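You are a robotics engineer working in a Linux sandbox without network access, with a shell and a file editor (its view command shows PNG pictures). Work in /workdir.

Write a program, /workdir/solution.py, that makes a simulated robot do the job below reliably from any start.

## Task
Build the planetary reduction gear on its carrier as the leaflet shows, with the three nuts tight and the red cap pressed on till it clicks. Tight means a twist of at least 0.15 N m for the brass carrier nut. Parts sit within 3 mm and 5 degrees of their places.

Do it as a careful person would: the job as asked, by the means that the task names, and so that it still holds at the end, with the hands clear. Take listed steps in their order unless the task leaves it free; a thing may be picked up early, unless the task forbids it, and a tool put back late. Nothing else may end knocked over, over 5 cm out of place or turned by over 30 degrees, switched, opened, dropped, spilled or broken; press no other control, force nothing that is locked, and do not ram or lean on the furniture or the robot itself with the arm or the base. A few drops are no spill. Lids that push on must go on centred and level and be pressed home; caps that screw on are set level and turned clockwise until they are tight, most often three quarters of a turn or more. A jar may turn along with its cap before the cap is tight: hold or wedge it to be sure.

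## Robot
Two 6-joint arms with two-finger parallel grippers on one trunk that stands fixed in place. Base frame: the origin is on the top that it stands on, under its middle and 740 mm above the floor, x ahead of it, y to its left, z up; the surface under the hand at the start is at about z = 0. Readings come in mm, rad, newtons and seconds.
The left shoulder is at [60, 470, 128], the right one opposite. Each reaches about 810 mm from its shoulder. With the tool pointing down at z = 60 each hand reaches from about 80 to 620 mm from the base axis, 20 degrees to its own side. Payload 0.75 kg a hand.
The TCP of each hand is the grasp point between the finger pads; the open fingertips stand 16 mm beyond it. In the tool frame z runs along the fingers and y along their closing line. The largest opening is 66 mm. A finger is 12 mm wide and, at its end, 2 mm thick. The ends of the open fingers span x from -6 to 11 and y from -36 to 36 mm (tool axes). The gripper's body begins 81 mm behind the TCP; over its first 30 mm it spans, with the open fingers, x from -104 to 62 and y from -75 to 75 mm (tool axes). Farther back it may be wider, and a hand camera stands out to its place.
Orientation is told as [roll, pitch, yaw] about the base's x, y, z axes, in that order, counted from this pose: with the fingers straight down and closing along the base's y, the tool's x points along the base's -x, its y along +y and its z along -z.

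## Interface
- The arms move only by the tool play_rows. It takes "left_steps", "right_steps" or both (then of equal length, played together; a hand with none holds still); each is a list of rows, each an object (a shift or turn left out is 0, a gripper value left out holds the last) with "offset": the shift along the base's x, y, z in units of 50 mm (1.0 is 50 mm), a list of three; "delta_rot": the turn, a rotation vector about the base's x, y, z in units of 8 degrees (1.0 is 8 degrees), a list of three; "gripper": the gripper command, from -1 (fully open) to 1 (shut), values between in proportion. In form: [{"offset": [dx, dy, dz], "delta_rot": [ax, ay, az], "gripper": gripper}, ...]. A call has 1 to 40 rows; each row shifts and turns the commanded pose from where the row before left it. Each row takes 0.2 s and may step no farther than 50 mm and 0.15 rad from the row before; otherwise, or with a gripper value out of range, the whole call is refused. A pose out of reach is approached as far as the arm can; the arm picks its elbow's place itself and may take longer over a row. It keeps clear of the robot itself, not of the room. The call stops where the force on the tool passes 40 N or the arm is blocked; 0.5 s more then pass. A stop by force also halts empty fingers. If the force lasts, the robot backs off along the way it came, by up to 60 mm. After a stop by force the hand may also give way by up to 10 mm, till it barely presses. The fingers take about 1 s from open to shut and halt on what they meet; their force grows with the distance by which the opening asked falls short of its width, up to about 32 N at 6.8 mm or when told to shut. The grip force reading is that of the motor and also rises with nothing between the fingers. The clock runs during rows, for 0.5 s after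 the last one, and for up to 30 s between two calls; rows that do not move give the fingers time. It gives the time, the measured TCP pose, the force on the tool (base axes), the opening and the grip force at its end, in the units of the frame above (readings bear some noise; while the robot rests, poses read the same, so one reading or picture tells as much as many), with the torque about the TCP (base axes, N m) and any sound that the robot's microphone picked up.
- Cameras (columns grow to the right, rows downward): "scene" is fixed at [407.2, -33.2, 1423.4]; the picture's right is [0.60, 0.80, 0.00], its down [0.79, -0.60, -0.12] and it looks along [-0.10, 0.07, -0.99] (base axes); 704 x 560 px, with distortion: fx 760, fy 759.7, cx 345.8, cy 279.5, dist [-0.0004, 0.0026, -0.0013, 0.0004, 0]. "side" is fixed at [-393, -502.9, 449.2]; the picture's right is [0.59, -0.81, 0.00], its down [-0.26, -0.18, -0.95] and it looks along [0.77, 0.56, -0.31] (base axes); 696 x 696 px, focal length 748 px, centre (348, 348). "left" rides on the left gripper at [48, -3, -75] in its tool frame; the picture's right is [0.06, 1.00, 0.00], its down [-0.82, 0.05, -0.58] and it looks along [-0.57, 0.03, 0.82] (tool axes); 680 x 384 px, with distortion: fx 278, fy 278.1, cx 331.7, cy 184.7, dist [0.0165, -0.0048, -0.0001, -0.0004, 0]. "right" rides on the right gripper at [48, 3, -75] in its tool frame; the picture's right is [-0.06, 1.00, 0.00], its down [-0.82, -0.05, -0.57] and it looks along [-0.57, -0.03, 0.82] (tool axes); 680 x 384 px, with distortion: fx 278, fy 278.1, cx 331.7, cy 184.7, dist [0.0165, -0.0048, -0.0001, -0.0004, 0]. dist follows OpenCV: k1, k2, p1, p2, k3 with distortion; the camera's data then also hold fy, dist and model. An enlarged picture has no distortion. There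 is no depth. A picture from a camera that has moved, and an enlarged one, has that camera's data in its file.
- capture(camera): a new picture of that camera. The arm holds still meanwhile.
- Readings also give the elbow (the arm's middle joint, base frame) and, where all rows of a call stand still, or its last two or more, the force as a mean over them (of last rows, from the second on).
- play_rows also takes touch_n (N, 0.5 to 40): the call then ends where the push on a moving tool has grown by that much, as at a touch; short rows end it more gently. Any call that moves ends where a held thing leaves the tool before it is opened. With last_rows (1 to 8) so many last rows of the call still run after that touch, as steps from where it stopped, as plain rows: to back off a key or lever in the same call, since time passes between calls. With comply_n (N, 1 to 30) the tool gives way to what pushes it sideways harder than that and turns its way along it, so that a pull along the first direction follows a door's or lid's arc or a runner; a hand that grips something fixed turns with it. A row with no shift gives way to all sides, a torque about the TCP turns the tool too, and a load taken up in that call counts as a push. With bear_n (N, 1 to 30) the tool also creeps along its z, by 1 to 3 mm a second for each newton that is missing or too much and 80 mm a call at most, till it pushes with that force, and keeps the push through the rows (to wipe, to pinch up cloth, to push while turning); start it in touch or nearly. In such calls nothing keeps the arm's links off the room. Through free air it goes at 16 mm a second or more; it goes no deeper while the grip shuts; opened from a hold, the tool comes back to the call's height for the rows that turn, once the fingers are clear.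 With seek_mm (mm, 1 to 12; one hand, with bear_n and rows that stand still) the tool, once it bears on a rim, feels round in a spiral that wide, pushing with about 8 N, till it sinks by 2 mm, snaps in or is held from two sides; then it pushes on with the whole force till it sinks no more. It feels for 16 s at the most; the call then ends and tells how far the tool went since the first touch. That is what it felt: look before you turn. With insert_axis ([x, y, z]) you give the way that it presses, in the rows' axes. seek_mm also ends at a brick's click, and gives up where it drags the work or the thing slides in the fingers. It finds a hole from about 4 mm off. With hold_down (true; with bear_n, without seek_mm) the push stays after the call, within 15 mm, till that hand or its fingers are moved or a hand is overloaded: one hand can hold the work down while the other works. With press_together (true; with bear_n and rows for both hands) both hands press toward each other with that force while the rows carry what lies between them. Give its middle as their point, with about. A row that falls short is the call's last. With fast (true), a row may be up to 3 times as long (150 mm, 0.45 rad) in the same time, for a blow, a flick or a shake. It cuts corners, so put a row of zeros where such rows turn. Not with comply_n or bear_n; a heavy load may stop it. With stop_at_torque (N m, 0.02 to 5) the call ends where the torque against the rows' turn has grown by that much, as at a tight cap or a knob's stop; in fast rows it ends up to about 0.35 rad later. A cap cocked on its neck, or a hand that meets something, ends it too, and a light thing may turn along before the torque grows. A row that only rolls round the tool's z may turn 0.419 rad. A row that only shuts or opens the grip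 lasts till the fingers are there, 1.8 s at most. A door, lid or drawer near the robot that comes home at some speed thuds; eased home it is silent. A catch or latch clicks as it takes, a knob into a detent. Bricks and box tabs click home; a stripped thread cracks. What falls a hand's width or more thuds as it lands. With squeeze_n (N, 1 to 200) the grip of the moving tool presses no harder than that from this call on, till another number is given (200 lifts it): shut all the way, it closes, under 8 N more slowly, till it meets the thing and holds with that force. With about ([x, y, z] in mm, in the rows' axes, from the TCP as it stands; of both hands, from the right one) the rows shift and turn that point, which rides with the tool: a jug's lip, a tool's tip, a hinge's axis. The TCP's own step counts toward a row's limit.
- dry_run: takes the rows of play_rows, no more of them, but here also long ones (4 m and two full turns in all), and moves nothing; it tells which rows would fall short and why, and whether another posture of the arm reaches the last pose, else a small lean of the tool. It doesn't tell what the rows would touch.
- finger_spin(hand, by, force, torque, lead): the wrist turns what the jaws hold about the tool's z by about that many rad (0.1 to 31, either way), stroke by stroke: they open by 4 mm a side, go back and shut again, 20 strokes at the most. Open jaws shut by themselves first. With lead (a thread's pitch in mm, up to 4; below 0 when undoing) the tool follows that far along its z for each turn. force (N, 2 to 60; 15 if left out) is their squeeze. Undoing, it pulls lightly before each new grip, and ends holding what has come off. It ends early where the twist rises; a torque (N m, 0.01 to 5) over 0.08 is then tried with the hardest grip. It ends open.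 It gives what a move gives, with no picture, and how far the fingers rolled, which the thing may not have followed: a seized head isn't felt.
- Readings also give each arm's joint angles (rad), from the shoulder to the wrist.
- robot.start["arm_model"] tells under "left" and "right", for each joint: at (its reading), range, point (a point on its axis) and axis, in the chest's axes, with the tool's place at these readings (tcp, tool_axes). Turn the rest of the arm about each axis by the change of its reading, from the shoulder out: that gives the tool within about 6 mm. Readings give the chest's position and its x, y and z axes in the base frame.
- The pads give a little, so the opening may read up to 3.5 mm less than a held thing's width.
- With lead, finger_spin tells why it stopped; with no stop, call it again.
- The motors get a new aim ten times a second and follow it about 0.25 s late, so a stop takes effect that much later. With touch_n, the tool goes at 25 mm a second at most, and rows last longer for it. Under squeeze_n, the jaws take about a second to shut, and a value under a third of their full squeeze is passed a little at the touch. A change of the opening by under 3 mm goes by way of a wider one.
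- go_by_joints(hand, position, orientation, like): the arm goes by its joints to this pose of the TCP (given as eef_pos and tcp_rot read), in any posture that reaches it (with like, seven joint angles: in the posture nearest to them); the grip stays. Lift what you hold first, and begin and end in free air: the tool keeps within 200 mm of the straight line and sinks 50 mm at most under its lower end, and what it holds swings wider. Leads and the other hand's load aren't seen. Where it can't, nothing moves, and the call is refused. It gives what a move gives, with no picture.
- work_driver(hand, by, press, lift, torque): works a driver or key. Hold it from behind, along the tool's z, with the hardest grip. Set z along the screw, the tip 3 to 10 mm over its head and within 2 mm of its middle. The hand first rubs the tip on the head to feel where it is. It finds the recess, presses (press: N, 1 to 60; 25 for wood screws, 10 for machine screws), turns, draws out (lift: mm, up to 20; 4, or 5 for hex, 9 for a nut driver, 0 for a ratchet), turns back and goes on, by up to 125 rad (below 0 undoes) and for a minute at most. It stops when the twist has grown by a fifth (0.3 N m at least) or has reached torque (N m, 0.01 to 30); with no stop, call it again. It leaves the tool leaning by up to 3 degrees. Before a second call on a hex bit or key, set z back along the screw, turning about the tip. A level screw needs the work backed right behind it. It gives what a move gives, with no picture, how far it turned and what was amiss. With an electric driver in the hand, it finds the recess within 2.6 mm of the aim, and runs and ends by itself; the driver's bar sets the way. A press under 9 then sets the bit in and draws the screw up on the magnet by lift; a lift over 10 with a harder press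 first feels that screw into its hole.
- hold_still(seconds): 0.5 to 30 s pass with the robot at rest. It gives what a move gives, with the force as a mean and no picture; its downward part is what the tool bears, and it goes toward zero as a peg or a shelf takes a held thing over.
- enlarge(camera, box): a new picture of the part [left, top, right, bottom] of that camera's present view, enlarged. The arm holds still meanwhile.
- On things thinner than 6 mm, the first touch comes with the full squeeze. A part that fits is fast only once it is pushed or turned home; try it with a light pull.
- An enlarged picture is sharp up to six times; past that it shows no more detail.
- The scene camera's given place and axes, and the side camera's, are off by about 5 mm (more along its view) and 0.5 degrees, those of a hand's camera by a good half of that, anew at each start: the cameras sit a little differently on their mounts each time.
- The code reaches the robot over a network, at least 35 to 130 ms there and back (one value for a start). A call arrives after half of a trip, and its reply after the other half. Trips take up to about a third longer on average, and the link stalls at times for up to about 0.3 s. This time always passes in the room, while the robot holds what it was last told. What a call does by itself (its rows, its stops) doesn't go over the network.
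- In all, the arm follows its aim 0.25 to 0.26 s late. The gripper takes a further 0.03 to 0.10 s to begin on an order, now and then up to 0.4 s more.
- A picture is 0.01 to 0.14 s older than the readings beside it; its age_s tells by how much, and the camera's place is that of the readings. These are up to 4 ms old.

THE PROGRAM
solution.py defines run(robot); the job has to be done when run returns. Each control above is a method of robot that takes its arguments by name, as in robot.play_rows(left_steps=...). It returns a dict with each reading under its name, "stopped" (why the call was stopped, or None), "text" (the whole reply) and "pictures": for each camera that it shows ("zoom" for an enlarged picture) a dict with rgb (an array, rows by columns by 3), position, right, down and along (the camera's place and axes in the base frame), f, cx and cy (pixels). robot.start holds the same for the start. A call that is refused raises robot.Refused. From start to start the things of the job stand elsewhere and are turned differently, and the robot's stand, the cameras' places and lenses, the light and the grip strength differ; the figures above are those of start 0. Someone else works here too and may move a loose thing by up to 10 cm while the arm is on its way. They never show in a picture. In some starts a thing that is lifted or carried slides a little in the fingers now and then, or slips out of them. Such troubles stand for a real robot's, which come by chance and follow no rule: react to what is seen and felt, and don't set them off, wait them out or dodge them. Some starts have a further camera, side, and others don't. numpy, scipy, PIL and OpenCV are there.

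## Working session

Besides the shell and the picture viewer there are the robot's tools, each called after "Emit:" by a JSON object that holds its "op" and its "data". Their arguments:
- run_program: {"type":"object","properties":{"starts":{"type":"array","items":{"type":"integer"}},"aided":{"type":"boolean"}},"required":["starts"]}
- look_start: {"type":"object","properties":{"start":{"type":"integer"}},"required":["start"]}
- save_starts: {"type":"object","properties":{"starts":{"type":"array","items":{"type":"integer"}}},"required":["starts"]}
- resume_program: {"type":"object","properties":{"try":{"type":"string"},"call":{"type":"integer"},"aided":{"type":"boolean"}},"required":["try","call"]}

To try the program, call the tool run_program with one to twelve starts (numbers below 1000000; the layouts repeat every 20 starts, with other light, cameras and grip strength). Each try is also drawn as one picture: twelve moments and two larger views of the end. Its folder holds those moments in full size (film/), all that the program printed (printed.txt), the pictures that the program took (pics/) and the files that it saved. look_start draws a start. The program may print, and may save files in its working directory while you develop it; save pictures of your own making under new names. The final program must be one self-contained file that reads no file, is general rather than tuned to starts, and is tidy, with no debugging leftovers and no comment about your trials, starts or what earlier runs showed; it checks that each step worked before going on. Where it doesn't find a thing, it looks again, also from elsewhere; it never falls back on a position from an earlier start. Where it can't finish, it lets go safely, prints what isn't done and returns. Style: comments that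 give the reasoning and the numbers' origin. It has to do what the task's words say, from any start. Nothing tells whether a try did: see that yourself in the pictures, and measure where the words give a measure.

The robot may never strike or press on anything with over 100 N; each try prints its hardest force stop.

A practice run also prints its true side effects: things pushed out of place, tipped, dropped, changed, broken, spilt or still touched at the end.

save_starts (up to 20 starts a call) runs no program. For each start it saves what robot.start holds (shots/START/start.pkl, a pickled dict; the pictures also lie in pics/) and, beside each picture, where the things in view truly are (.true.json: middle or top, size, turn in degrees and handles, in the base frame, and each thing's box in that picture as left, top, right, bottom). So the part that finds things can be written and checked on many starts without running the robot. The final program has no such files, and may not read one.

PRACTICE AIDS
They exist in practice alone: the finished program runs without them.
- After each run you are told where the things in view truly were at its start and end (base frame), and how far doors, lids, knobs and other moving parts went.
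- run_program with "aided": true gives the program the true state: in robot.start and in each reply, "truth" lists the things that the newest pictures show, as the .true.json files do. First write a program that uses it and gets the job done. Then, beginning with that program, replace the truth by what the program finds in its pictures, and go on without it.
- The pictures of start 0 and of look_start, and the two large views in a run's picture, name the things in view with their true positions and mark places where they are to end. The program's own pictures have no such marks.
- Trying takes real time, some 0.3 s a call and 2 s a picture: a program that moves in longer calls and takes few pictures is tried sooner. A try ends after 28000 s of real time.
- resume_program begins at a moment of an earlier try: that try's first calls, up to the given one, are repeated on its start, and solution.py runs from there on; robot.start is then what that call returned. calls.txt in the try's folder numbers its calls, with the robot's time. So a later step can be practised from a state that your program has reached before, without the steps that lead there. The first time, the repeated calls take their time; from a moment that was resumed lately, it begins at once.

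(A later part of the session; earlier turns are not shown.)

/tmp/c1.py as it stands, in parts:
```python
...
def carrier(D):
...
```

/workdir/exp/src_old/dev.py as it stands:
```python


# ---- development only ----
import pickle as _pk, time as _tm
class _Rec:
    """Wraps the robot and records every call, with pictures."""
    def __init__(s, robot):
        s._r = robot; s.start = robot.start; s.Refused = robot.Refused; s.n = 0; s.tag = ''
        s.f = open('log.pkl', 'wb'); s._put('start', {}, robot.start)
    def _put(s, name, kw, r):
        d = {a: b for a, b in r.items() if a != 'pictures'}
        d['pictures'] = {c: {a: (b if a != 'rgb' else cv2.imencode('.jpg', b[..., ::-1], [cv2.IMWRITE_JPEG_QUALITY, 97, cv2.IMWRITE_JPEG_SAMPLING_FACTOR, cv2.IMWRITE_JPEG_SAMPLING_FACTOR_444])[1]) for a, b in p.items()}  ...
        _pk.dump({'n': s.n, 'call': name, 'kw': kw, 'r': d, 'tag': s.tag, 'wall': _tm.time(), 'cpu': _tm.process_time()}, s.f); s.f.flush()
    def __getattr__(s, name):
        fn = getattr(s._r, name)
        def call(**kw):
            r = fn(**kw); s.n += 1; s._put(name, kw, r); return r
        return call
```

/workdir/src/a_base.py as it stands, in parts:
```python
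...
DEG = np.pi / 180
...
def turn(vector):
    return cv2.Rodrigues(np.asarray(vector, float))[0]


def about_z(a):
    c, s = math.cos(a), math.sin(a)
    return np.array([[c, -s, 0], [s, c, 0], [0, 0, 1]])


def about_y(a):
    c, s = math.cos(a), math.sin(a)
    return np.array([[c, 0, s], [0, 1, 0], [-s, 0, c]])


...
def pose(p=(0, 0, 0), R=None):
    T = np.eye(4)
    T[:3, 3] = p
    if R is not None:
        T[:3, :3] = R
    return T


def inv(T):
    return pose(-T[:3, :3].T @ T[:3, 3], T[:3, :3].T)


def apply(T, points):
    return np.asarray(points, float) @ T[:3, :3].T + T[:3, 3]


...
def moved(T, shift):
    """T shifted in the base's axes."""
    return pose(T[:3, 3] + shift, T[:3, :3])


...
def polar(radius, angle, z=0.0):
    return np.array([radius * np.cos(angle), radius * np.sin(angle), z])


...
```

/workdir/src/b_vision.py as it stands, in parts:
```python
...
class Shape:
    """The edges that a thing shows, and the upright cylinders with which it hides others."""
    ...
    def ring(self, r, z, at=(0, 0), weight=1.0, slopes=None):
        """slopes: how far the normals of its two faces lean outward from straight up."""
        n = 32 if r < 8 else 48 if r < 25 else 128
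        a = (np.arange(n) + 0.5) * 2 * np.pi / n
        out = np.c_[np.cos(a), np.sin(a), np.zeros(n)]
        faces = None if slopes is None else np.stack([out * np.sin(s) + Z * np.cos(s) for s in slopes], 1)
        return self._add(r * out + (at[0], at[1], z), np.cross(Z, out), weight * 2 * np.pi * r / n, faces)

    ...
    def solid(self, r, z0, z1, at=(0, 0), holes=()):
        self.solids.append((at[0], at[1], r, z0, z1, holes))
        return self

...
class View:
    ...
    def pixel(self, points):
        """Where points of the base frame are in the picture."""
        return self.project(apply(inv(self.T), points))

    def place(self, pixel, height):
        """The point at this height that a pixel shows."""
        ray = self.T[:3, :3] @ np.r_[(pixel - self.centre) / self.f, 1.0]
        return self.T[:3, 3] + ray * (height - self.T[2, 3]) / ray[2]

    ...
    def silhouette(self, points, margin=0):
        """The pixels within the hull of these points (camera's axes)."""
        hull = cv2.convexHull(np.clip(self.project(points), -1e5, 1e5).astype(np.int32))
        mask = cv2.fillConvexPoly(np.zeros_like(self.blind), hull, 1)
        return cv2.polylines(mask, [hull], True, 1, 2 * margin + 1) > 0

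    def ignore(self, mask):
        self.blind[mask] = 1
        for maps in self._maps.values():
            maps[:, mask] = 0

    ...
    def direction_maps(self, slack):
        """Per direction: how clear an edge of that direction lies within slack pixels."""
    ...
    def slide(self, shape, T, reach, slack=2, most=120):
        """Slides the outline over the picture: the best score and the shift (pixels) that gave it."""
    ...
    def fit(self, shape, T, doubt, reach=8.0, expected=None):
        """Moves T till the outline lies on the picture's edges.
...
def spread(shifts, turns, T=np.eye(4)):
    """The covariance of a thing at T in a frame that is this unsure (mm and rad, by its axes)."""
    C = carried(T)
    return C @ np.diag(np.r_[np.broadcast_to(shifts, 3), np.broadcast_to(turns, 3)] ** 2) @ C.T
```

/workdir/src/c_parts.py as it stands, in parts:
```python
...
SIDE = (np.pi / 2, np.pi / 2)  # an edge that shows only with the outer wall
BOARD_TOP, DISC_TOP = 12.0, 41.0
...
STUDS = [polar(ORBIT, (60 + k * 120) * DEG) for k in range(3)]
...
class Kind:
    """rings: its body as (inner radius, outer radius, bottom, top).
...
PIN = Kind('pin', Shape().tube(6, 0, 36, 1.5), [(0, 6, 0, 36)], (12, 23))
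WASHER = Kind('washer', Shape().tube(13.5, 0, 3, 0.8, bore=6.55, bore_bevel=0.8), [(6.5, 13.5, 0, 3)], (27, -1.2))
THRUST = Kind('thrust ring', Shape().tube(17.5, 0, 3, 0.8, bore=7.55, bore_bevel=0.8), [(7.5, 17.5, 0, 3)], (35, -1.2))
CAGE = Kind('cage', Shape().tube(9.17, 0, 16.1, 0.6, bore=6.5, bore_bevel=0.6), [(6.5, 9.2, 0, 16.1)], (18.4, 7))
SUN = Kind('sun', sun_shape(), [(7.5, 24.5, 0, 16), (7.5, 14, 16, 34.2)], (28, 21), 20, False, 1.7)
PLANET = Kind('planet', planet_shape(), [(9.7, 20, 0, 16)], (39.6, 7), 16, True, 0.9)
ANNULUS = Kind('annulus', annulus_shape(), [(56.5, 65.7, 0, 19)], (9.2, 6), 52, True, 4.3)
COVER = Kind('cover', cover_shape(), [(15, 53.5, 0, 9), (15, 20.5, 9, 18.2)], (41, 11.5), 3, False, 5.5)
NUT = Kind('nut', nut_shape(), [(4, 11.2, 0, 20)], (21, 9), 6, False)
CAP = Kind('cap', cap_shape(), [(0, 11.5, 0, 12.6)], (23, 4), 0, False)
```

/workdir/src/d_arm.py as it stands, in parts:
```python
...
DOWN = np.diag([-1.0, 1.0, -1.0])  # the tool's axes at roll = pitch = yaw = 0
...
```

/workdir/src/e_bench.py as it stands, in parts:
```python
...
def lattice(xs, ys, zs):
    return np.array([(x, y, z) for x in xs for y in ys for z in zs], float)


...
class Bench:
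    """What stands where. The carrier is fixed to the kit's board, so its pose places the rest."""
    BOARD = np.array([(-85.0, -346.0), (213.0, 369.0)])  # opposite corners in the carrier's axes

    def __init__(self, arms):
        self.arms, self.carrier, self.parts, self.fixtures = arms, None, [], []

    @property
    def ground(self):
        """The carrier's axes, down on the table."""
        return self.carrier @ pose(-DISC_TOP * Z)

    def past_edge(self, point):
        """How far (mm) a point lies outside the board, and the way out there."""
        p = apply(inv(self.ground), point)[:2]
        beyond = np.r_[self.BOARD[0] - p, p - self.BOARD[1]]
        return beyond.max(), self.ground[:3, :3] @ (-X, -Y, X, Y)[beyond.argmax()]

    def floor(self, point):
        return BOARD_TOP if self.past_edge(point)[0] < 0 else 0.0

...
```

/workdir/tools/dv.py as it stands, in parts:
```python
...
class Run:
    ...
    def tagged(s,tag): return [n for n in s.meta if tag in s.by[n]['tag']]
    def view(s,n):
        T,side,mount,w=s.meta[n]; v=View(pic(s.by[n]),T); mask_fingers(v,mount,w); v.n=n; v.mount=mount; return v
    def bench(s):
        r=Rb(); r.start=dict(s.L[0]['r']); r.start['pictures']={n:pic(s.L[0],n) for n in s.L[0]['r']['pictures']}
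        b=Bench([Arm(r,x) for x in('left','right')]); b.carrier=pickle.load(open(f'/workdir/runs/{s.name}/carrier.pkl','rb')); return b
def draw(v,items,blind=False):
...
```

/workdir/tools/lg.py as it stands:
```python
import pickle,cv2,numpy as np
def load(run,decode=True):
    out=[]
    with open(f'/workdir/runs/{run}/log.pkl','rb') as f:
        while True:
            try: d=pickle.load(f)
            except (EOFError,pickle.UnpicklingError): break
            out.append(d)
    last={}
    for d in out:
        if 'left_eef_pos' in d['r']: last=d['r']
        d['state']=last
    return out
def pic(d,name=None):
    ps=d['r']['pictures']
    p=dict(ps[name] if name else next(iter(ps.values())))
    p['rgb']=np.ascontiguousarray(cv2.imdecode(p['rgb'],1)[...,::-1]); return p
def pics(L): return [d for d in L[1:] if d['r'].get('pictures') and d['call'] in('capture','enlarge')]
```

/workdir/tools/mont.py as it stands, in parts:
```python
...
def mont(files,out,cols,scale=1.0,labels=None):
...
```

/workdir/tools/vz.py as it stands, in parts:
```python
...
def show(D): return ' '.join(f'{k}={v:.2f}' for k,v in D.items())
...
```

```bash
cd /workdir; sed -i 's/(-85.0, -346.0)/(-85.0, -369.5)/' src/e_bench.py
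cat >> src/c_parts.py <<'E'
# Wooden pieces of the board: empty sockets, and pegs that lift the flat parts by 9 mm
SOCKET = Kind('socket', Shape().ring(12, 10).ring(6.7, 10).ring(12, 0, weight=0.5, slopes=SIDE).solid(12, 0, 10, holes=[(0, 0, 6.7)]),
              [(6.7, 12, 0, 10)], (24, 5))
PEG = Kind('peg', Shape().ring(9.5, 9).ring(9.5, 0, weight=0.5, slopes=SIDE).solid(9.5, 0, 9), [(0, 9.5, 0, 9)], (19, 5))
KIT = {ANNULUS: 1, COVER: 1, SUN: 1, PLANET: 3, THRUST: 1, WASHER: 3, NUT: 3, CAP: 1, CAGE: 3, PIN: 3}
E
cat > src/g_find.py <<'E'


# --------------------------------------------------------------------------------------------
# Finding loose parts: each way in which each kind can rest is tried against the picture
# --------------------------------------------------------------------------------------------

class Sighting:
    """A Fit of a kind, in the base frame."""

    def __init__(self, kind, view, fit):
        self.kind, self.T, self.score, self.share = kind, view.T @ fit.T, fit.score, fit.share
        self.middle = apply(self.T, kind.middle)
        # Clutter matches about a third of any outline by chance; the rest counts by its length (mm).
        self.worth = (fit.score - 0.33) * math.sqrt(fit.length / view.scale(self.middle))


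def resting_doubt(kind, T, shift, height, tilt, yaw):
    """The covariance of a part at T that can slide and turn on what it lies on."""
    return spread((shift, shift, height), (tilt, tilt, yaw), inv(pose(apply(T, kind.middle))) @ T)


def rests(bench, kind, point, odd):
    """The kind's poses over a point: upright, or if odd lying, leaning and upside down."""
    outside, _ = bench.past_edge(point)
    levels = [0.0] * int(outside > -12) + [BOARD_TOP] * int(outside < 16)
    steps = {COVER: 16, NUT: 4}.get(kind, 3) if kind.turns else 1
    spins = [about_z(2 * np.pi * k / steps / max(kind.turns, 1)) for k in range(steps)]
    ways = []  # the turn, and the height of the middle
    if not odd:
        levels += [BOARD_TOP + 9] * int(kind in (WASHER, THRUST, COVER) and outside < 0)
        ways += [(spin, level + kind.height / 2) for spin in spins for level in levels]
    elif kind in (PIN, CAGE, NUT, CAP):
        count = 24 if kind is NUT else 16 if kind in (PIN, CAP) else 10
        for k in range(count):
            R = about_z(k / count * np.pi * (1 if kind.reversible else 2)) @ about_y(np.pi / 2)
            R = R @ about_y(0.09) @ about_z(30 * DEG) if kind is NUT else R  # on its flange and a flat
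            ways += [(R, level + (10.4 if kind is NUT else kind.radius)) for level in levels]
        if not kind.reversible:
            ways += [(DOWN @ spin, level + kind.height / 2) for spin in spins for level in levels]
    elif kind in (PLANET, SUN) and -25 < outside < 35:
        for k in range(8):  # with its lower rim on the table and its underside on the board's edge
            out = bench.ground[:3, :3] @ polar(1, k * 45 * DEG)
            if bench.past_edge(point + 10 * out)[0] - bench.past_edge(point - 10 * out)[0] > 12:
                for tilt in np.array([19, 27, 35, 42]) * DEG:
                    height = kind.radius * math.sin(tilt) + kind.height / 2 * math.cos(tilt)
                    ways += [(turn(tilt * np.cross(Z, out)) @ spin, height) for spin in spins]
    return [pose(np.r_[point[:2], height] - R @ kind.middle, R) for R, height in ways]


def slid(view, kind, T, reach):
    """The best place for a part within reach (mm) of T at the same height, and its score."""
    middle = apply(T, kind.middle)
    score, shift = view.slide(kind.shape, inv(view.T) @ T, reach * view.scale(middle), 2 + int(view.scale(middle) > 3.5))
    return score, moved(T, view.place(view.pixel(middle) + shift, middle[2]) - middle)


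def fitted(view, kind, T):
    """Fits a loose part that has been placed to a few pixels."""
    upright = abs(T[2, 2]) > 0.995
    tilt = 0.01 if upright else 0.05 if abs(T[2, 2]) < 0.2 else 0.15
    doubt = resting_doubt(kind, T, 3, 1.0 if upright else 1.5, tilt, 0.15)
    return Sighting(kind, view, view.fit(kind.shape, inv(view.T) @ T, doubt, 4))


def redness(view, point, radius):
    """How far red outweighs green in a patch: about 0.3 for wood and brass, 1 or more for the cap."""
    u, v = np.clip(view.pixel(point), 0, view.size - 1).astype(int)
    half = int(radius * view.scale(point))
    patch = view.rgb[max(v - half, 0):v + half + 1, max(u - half, 0):u + half + 1].reshape(-1, 3) + 3.0
    return float(np.median(np.log(patch[:, 0] / patch[:, 1])))


def candidates(bench, view, kinds, points, reach, odd, least):
    """Sightings of these kinds within reach of the points, the most convincing first."""
    tries = []
    for kind in kinds:
        for point in points(kind):
            scored = sorted((slid(view, kind, T, reach) for T in rests(bench, kind, point, odd)), key=lambda t: -t[0])
            tries += [(score, kind, T) for score, T in scored[:3] if score > least]
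    found = []
    for _, kind, T in sorted(tries, key=lambda t: -t[0]):
        middle = apply(T, kind.middle)
        if sum(s.kind is kind and np.linalg.norm(s.middle - middle) < 12 for s in found) < 4:
            found.append(fitted(view, kind, T))
    found = [s for s in found if (s.kind is CAP) == (redness(view, s.middle, 6) > 0.75)]
    return sorted(found, key=lambda s: -s.worth)


def cover_up(view, kind, T):
    """Keeps the edges of a part that is accounted for out of further searches."""
    C = inv(view.T) @ T
    mask = view.silhouette(apply(C, kind.points), 3)
    if kind is ANNULUS:
        gap = [view.silhouette(apply(C, [polar(53, a, z) for a in np.arange(32) * np.pi / 16])) for z in (0, 19)]
        mask &= ~(gap[0] & gap[1])
    view.ignore(mask)


def cover_known(bench, view):
    for part in bench.parts + bench.fixtures:
        if np.abs(view.pixel(part.middle) - view.size / 2).max() < view.size[0]:
            cover_up(view, part.kind, part.T)
    disc = [polar(66, a, z) for a in np.arange(32) * np.pi / 16 for z in (27, 42)]
    posts = [at + (x, y, z) for at in [np.zeros(3)] + STUDS for x, y, z in lattice((-7, 7), (-7, 7), (42, 91))]
    leaflet = apply(pose(250 * X, about_y(30 * DEG)), lattice((0,), (-222, 222), (0, 60)))
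    for points in (disc, posts, lattice((-71, 71), (-71, 71), (12, 22)), leaflet):
        P = apply(inv(view.T) @ bench.ground, points)
        if P[:, 2].min() > 20:
            view.ignore(view.silhouette(P, 2))


def busy_places(bench, view, step):
    """A function of a kind: the points of a grid near which the picture has edges of several directions."""
    corners = view.place(np.zeros(2), 15), view.place(view.size * 1.0, 15)
    middle, half = np.mean(corners, 0), min(np.linalg.norm(corners[1] - corners[0]) * 0.7, 300)
    axis = np.arange(-half, half, step)
    grid = middle + lattice(axis, axis, (0,))
    grid = grid[[bench.within(point) for point in grid]]
    uv, scale = view.pixel(grid), view.scale(middle)
    window = (2 * int(5 * scale) + 1,) * 2
    amounts = np.sort([cv2.blur(layer, window) for layer in view.direction_maps(2)], axis=0)
    calm = cv2.distanceTransform((amounts[2] < 0.035).astype(np.uint8), cv2.DIST_L2, 3) / scale
    inside = (uv > -step * scale / 2).all(1) & (uv < view.size + step * scale / 2).all(1)
    u, v = np.clip(uv[inside], 0, view.size - 1).astype(int).T
    return lambda kind: grid[inside][calm[v, u] < 0.75 * step + kind.radius * (kind is ANNULUS)]


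def proposals(bench, view, kinds):
    """What a wide picture seems to show. Large parts go first: their teeth and holes pass for small ones."""
    cover_known(bench, view)
    large = [kind for kind in kinds if kind.radius > 40]
    small = [kind for kind in kinds if kind not in large]
    for group, step, odd, least in ((large, 40, False, 0.5), (small, 24, False, 0.7), (small, 24, True, 0.42)):
        points = busy_places(bench, view, step)
        found = candidates(bench, view, group, points, 0.6 * step, odd, 0.38)
        if odd:
            found = sorted(found + candidates(bench, view, group, points, 0.6 * step, False, 0.38), key=lambda s: -s.worth)
        taken = []
        for s in found:
            apart = all(np.linalg.norm(view.pixel(s.middle) - view.pixel(t.middle)) > (t.kind.radius + 4) * view.scale(t.middle)
                        for t in taken)
            if apart and s.score > least and s.share > (0.5 if s.kind in large else 0.85):
                taken.append(s)
                cover_up(view, s.kind, s.T)
                yield s
E
python - <<'E'
s=open('/workdir/src/e_bench.py').read()
s=s.replace('''    def floor(self, point):''','''    def within(self, point):
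        """Whether a part could lie here: round the board, not behind the leaflet or under the carrier."""
        x, y, _ = np.abs(apply(inv(self.ground), point))
        behind = apply(inv(self.ground), point)[0] > 255 and y < 215
        return self.past_edge(point)[0] < 200 and not behind and max(x, y) > 60

    def floor(self, point):''')
open('/workdir/src/e_bench.py','w').write(s)
E
cat > /tmp/t1.py <<'E'
exec(open('/workdir/tools/dv.py').read())
import time
R=Run(sys.argv[1]); b=R.bench(); ims=[]
for n in R.tagged('survey'):
    v=R.view(n); t=time.time(); P=list(proposals(b,v,list(KIT)+[SOCKET]))
    print(n,'%.1fs'%(time.time()-t),' | '.join('%s %s t%d s%.2f w%.1f'%(s.kind.name,s.middle.round().astype(int),math.acos(np.clip(s.T[2,2],-1,1))/DEG,s.score,s.worth) for s in P))
    ims.append(draw(v,[(s.kind.shape,s.T,'%s %.2f'%(s.kind.name,s.score)) for s in P],False))
mont(ims,'/workdir/view/a.png',4,.6,[str(n) for n in R.tagged('survey')])
E
python /tmp/t1.py 012_start9
```

```text
43 16.4s socket [278 -65  15] t0 s0.84 w6.2 | nut [282 -38  21] t0 s0.81 w5.7 | nut [199 -33  10] t0 s0.70 w4.5 | pin [196  92   5] t92 s0.66 w3.6 | nut [278  -8  22] t179 s0.63 w3.3 | nut [216 -58  22] t99 s0.59 w2.8 | cage [230 155  21] t96 s0.51 w2.5 | nut [232  81  10] t98 s0.53 w2.1 | nut [234  25  23] t99 s0.44 w1.3 | pin [227 107   6] t90 s0.44 w1.2
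45 12.2s washer [344  -6  13] t0 s0.75 w7.5 | washer [343 -66  20] t0 s0.74 w7.0 | socket [279 -66  16] t0 s0.84 w6.0 | socket [279  -8  16] t0 s0.84 w5.9 | nut [282 -39  22] t0 s0.73 w4.9 | pin [198  89   5] t88 s0.49 w1.8
47 11.3s cover [452 -40  29] t0 s0.96 w19.2 | washer [341  -7  14] t0 s0.74 w7.2 | cage [419 189  20] t0 s0.75 w6.5 | washer [343 -67  22] t0 s0.69 w6.4 | nut [456 165  22] t91 s0.56 w2.6
49 13.0s cover [451 -41  28] t0 s0.92 w17.1 | sun [471 167  30] t0 s0.72 w8.2 | thrust ring [469  85  14] t0 s0.67 w6.5 | cage [528 -88  21] t81 s0.60 w3.5 | cage [529 -44  22] t82 s0.56 w3.0 | cage [530 -60  10] t84 s0.53 w2.5 | nut [534  67  11] t98 s0.55 w2.4 | cage [529 -11  23] t97 s0.52 w2.4 | nut [533 185  23] t99 s0.53 w2.4 | cage [ 528 -127   21] t81 s0.52 w2.3 | cage [ 530 -101    9] t83 s0.50 w2.2 | nut [534 139  11] t98 s0.51 w2.2 | nut [533  12  10] t99 s0.52 w2.1 | nut [533 209  23] t98 s0.50 w2.1 | nut [533  30  11] t99 s0.51 w2.1 | nut [534 115  11] t98 s0.50 w2.0 | nut [549 -97  10] t100 s0.50 w1.9 | cage [532  96   9] t81 s0.45 w1.6 | cage [532  48   9] t82 s0.45 w1.5 | nut [ 557 -114   10] t88 s0.43 w1.2
51 14.4s cage [532 -93  10] t96 s0.60 w3.5 | nut [ 508 -238   10] t98 s0.52 w2.2 | nut [ 530 -115   11] t100 s0.51 w2.1 | cage [ 515 -187   21] t92 s0.48 w1.8 | cage [ 515 -206   22] t93 s0.45 w1.5
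53 19.7s nut [529   0  22] t97 s0.64 w3.4 | cage [526 -70  22] t83 s0.57 w3.1 | cage [ 526 -108   21] t85 s0.57 w3.1 | nut [547 -98  10] t98 s0.61 w3.0 | cage [ 392 -275   10] t81 s0.57 w2.9 | nut [530 -16  11] t97 s0.57 w2.8 | pin [ 444 -264    5] t89 s0.59 w2.8 | cage [527 -48  22] t83 s0.52 w2.5 | cage [ 469 -343   10] t96 s0.50 w2.4 | cage [ 438 -253    9] t87 s0.51 w2.4 | cage [ 453 -239   21] t79 s0.51 w2.3 | nut [ 468 -235   10] t100 s0.52 w2.2 | nut [ 419 -234   10] t100 s0.52 w2.1 | cage [ 527 -185    9] t83 s0.46 w1.7 | nut [ 529 -129   10] t97 s0.48 w1.6 | cage [ 526 -172   21] t84 s0.45 w1.5 | cage [ 525 -226   21] t84 s0.45 w1.5 | cage [ 507 -241   21] t88 s0.44 w1.4 | cage [547 -20   8] t92 s0.45 w1.4 | pin [ 463 -250    6] t90 s0.46 w1.4 | cage [ 525 -205   21] t84 s0.44 w1.4 | cage [ 403 -239   21] t88 s0.44 w1.3 | cage [ 528 -150    9] t94 s0.43 w1.3 | cage [ 527 -237    9] t83 s0.42 w1.2
55 20.3s washer [ 336 -121   13] t0 s0.72 w6.7 | nut [ 296 -199   22] t0 s0.66 w3.6 | nut [ 442 -253   22] t88 s0.61 w3.3 | nut [ 401 -297   10] t107 s0.59 w3.1 | cage [ 391 -274    8] t89 s0.56 w2.6 | cage [ 285 -250    9] t92 s0.52 w2.4 | cage [ 322 -250    9] t91 s0.52 w2.4 | cage [ 400 -251    9] t92 s0.51 w2.3 | nut [ 406 -331   11] t103 s0.52 w2.2 | nut [ 295 -232   10] t91 s0.51 w2.1 | cage [ 366 -272    9] t85 s0.48 w1.9 | nut [ 349 -253   11] t88 s0.48 w1.8 | cage [ 456 -252    9] t92 s0.47 w1.7 | cage [ 389 -365    9] t95 s0.46 w1.6 | cage [ 437 -270    9] t85 s0.44 w1.4 | cage [ 387 -308    9] t95 s0.43 w1.3 | cage [ 390 -259   21] t86 s0.43 w1.2 | pin [ 403 -312    6] t93 s0.43 w1.1
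57 19.4s washer [ 338 -120   13] t0 s0.74 w7.4 | washer [341 -66  22] t0 s0.73 w7.2 | socket [ 275 -123   16] t0 s0.86 w6.0 | cap [ 187 -259    6] t0 s0.76 w5.9 | planet [ 235 -150   19] t57 s0.83 w6.6 | planet [ 234 -105   16] t57 s0.78 w6.0 | planet [ 235 -195   19] t57 s0.76 w5.7 | nut [ 295 -198   22] t0 s0.67 w4.1 | pin [ 230 -227   30] t0 s0.67 w3.6 | cage [ 327 -347    9] t98 s0.51 w2.4 | cage [ 301 -250    9] t92 s0.50 w2.3 | cage [ 337 -250    9] t92 s0.50 w2.2 | cage [ 332 -317    8] t85 s0.50 w2.0 | nut [ 355 -252   22] t88 s0.49 w2.0 | cage [ 208 -241    9] t90 s0.49 w1.9 | nut [ 317 -251   22] t88 s0.49 w1.9 | nut [ 266 -251   22] t89 s0.48 w1.8 | nut [ 259 -232   10] t90 s0.47 w1.6 | nut [ 288 -338   10] t104 s0.46 w1.6 | nut [ 232 -231   11] t93 s0.47 w1.5 | cage [ 228 -249   10] t92 s0.43 w1.2 | nut [ 316 -310   10] t95 s0.42 w1.1
59 16.6s cap [ 187 -259    7] t0 s0.71 w5.4 | pin [ 230 -226   30] t0 s0.63 w3.1 | cage [ 266 -249    9] t100 s0.51 w2.4 | cage [ 254 -249    9] t100 s0.51 w2.4 | cage [ 237 -350    9] t98 s0.49 w2.1 | cage [ 228 -249    9] t99 s0.48 w1.9
62 20.3s planet [206 320   8] t0 s0.86 w9.0 | planet [216 385  14] t23 s0.80 w7.9 | cage [227  93   9] t75 s0.67 w4.6 | cage [225 158  20] t74 s0.67 w4.5 | cage [225 144  20] t74 s0.62 w3.8 | nut [236 356  22] t104 s0.59 w2.9 | cage [239 337  21] t69 s0.54 w2.7 | pin [229 427   6] t89 s0.53 w2.1 | nut [238 424  10] t97 s0.45 w1.4 | pin [243 383  18] t91 s0.43 w1.1
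64 11.1s nut [240 344  12] t107 s0.62 w3.6 | cage [241 359  21] t87 s0.54 w2.8 | cage [411 331  21] t99 s0.54 w2.5 | cage [418 231  21] t83 s0.49 w1.9 | cage [418 192  22] t92 s0.47 w1.7 | cage [392 319  21] t103 s0.45 w1.5 | cage [236 320  21] t88 s0.44 w1.3
66 15.4s cage [421 191  20] t0 s0.76 w6.7 | planet [511 197  19] t52 s0.89 w7.5 | planet [511 240  20] t52 s0.85 w6.9 | planet [507 286  20] t52 s0.67 w4.5 | planet [497 320  19] t52 s0.60 w3.6 | cage [394 313  21] t95 s0.52 w2.5 | nut [406 246  22] t101 s0.53 w2.3 | cage [388 292  22] t101 s0.50 w2.2 | nut [392 271  22] t104 s0.50 w2.0 | thrust ring [492 161  12] t0 s0.43 w1.7 | cage [419 358  21] t77 s0.45 w1.6 | nut [434 231  22] t89 s0.45 w1.4 | nut [441 210  22] t88 s0.43 w1.1
68 9.5s annulus [443 286  22] t0 s0.89 w14.7 | sun [472 172  30] t0 s0.75 w10.1 | planet [535  98  20] t49 s0.44 w1.6 | nut [538 219  10] t95 s0.42 w0.7
70 13.7s 
72 17.7s nut [538 307  11] t108 s0.56 w2.6 | cage [516 504  10] t83 s0.51 w2.4 | cage [497 504   9] t83 s0.50 w2.3 | nut [519 486  10] t96 s0.52 w2.2 | cage [459 503  21] t83 s0.49 w2.2 | nut [446 507  10] t97 s0.51 w2.2 | nut [486 318  22] t98 s0.51 w1.9
74 19.1s planet [513 385  19] t52 s0.83 w6.7 | planet [512 421  20] t52 s0.83 w6.7 | planet [517 458  13] t52 s0.84 w6.7 | cage [512 504   9] t84 s0.51 w2.3 | cage [452 504   9] t84 s0.51 w2.3 | cage [398 505   9] t83 s0.50 w2.2 | cage [493 504   9] t84 s0.50 w2.2 | cage [426 504   9] t84 s0.50 w2.2 | cage [367 505   9] t83 s0.49 w2.2 | nut [343 507  10] t96 s0.51 w2.1 | nut [405 333  22] t94 s0.42 w0.7
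76 18.8s cage [309 488  20] t0 s0.78 w7.1 | cage [261 388  19] t0 s0.73 w6.7 | pin [246 428   6] t92 s0.57 w2.7 | cage [281 505   9] t84 s0.50 w2.3 | nut [416 504  22] t96 s0.54 w2.3 | cage [401 504   9] t84 s0.50 w2.2 | cage [378 503  21] t84 s0.50 w2.2 | cage [367 504   9] t84 s0.50 w2.2 | cage [265 505   9] t83 s0.49 w2.1 | cage [334 505   9] t85 s0.49 w2.1 | nut [244 451  10] t95 s0.52 w1.7 | nut [375 486  23] t95 s0.43 w0.8
78 17.2s planet [240 477  20] t0 s0.86 w9.1 | planet [208 323  13] t0 s0.64 w5.1 | cage [245 348  23] t95 s0.65 w4.2 | planet [215 384  14] t24 s0.57 w3.9 | cage [245 402  23] t96 s0.61 w3.6 | cage [245 432  23] t95 s0.61 w3.6 | nut [243 418  22] t98 s0.60 w3.1 | cage [132 401   9] t79 s0.52 w2.5 | cage [116 552   9] t94 s0.51 w2.3 | cage [153 422   9] t79 s0.50 w2.2 | cage [282 503  21] t83 s0.49 w2.1 | cage [265 505   9] t84 s0.49 w2.0 | cage [144 523   9] t94 s0.45 w1.6 | cage [219 357   9] t93 s0.44 w1.4 | cage [155 512   9] t94 s0.44 w1.4
```

View /workdir/view/a.png

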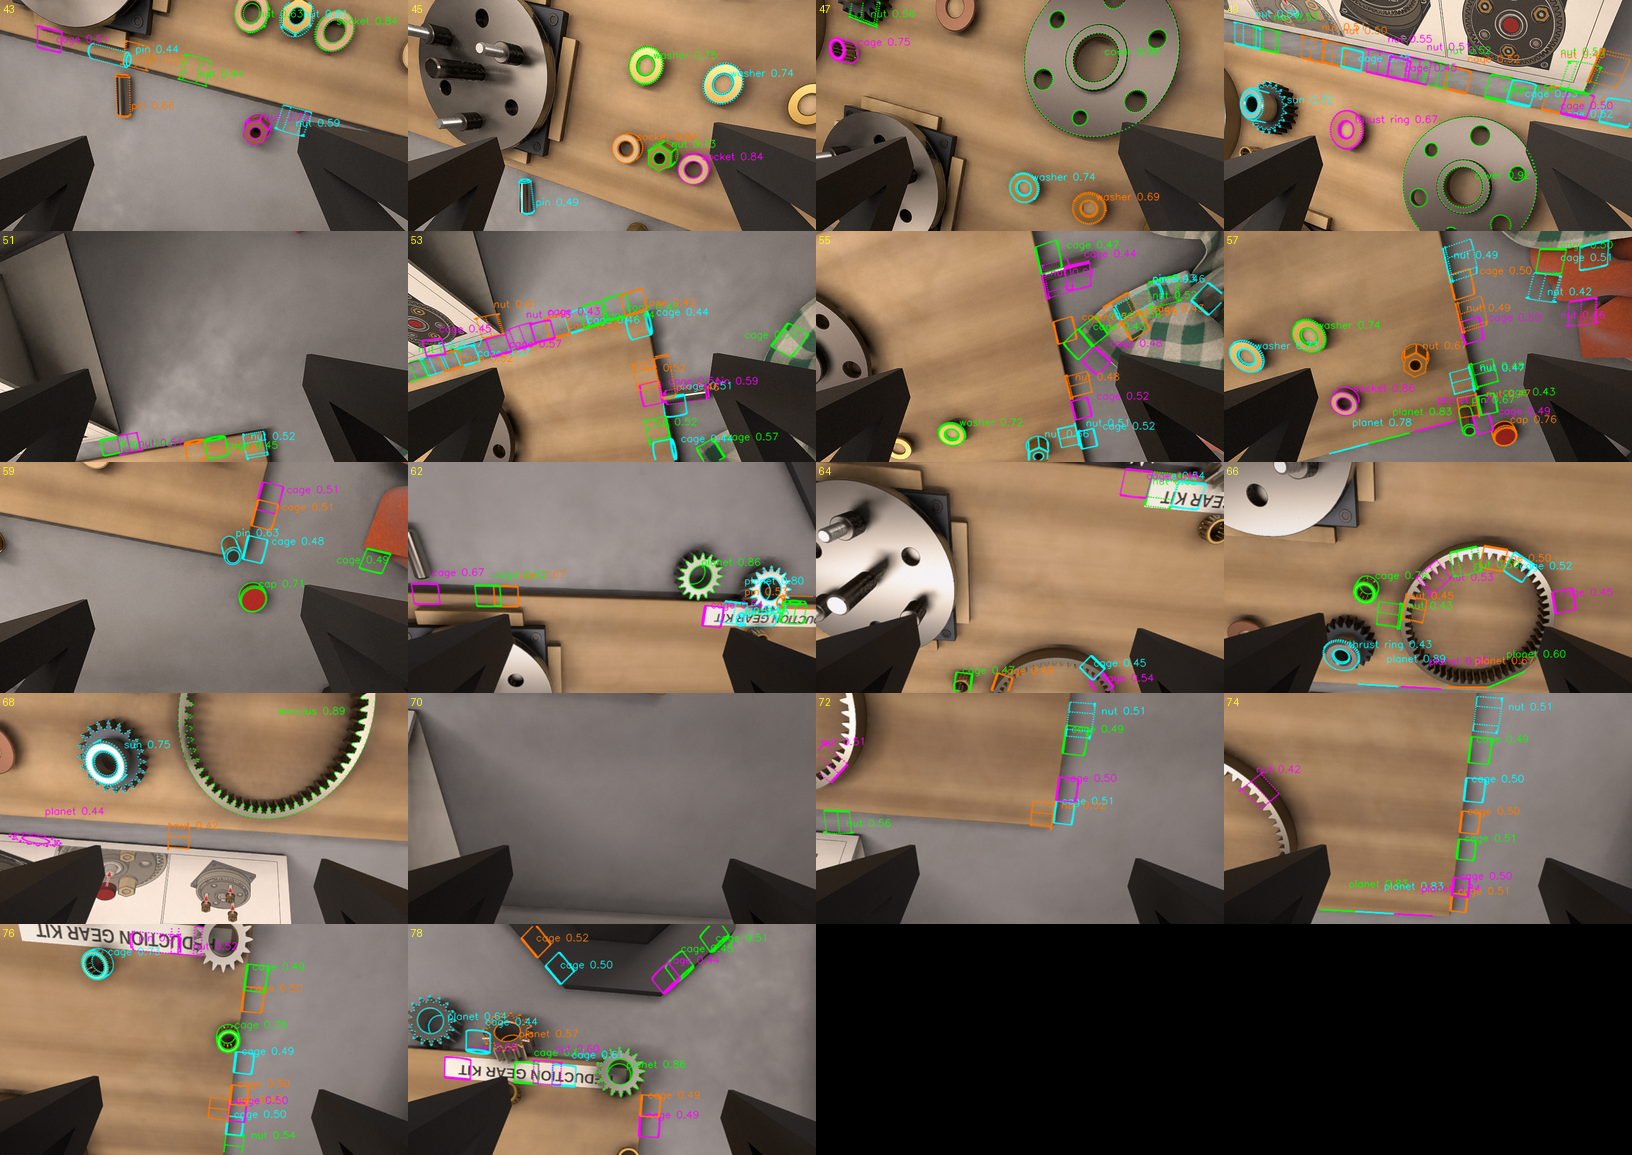

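```bash
cd /workdir; cat > /tmp/t2.py <<'E'
exec(open('/workdir/tools/dv.py').read())
ims=[]
for name,ns in(('012_start9',(43,57,62)),('012_start0',None),('012_start19',None),('012_start3',None)):
    R=Run(name); S=R.tagged('survey')
    for n in ns or (S[0],S[4],S[8]):
        v=R.view(n); M=v.direction_maps(2); w=21
        A=np.sort([cv2.blur(l,(w,w)) for l in M],axis=0)
        im=v.rgb.copy(); im[...,2]=np.clip(A[1]*2000,0,255); im[...,0]=np.clip(M.max(0)*255,0,255); im[...,1]=v.rgb[...,1]//2
        ims.append(im); print(name,n,v.floor,np.percentile(A[1],[50,80,90]),np.percentile(A[2],[50,80,90]))
mont(ims,'/workdir/view/a.png',3,.75)
E
python /tmp/t2.py
```

```text
012_start9 43 0.06680259415507317 [0.03 0.04 0.05] [0.03 0.05 0.06]
012_start9 57 0.09385021989792586 [0.02 0.04 0.05] [0.03 0.05 0.06]
012_start9 62 0.04129696199297905 [0.02 0.03 0.05] [0.03 0.04 0.08]
012_start0 41 0.0747393866032362 [0.03 0.05 0.05] [0.04 0.05 0.06]
012_start0 49 0.07515758396685124 [0.04 0.05 0.06] [0.05 0.06 0.07]
012_start0 57 0.061907296344637874 [0.04 0.06 0.06] [0.05 0.06 0.07]
012_start19 43 0.12901991540193558 [0.03 0.04 0.05] [0.04 0.05 0.06]
012_start19 51 0.11859324881434441 [0.05 0.07 0.08] [0.06 0.07 0.09]
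012_start19 59 0.12266442114114762 [0.04 0.05 0.06] [0.05 0.06 0.07]
012_start3 43 0.04470328734815121 [0.02 0.03 0.04] [0.02 0.04 0.05]
012_start3 51 0.039419718828052286 [0.02 0.04 0.05] [0.03 0.04 0.06]
012_start3 59 0.03337344927340746 [0.03 0.04 0.05] [0.03 0.05 0.05]
```

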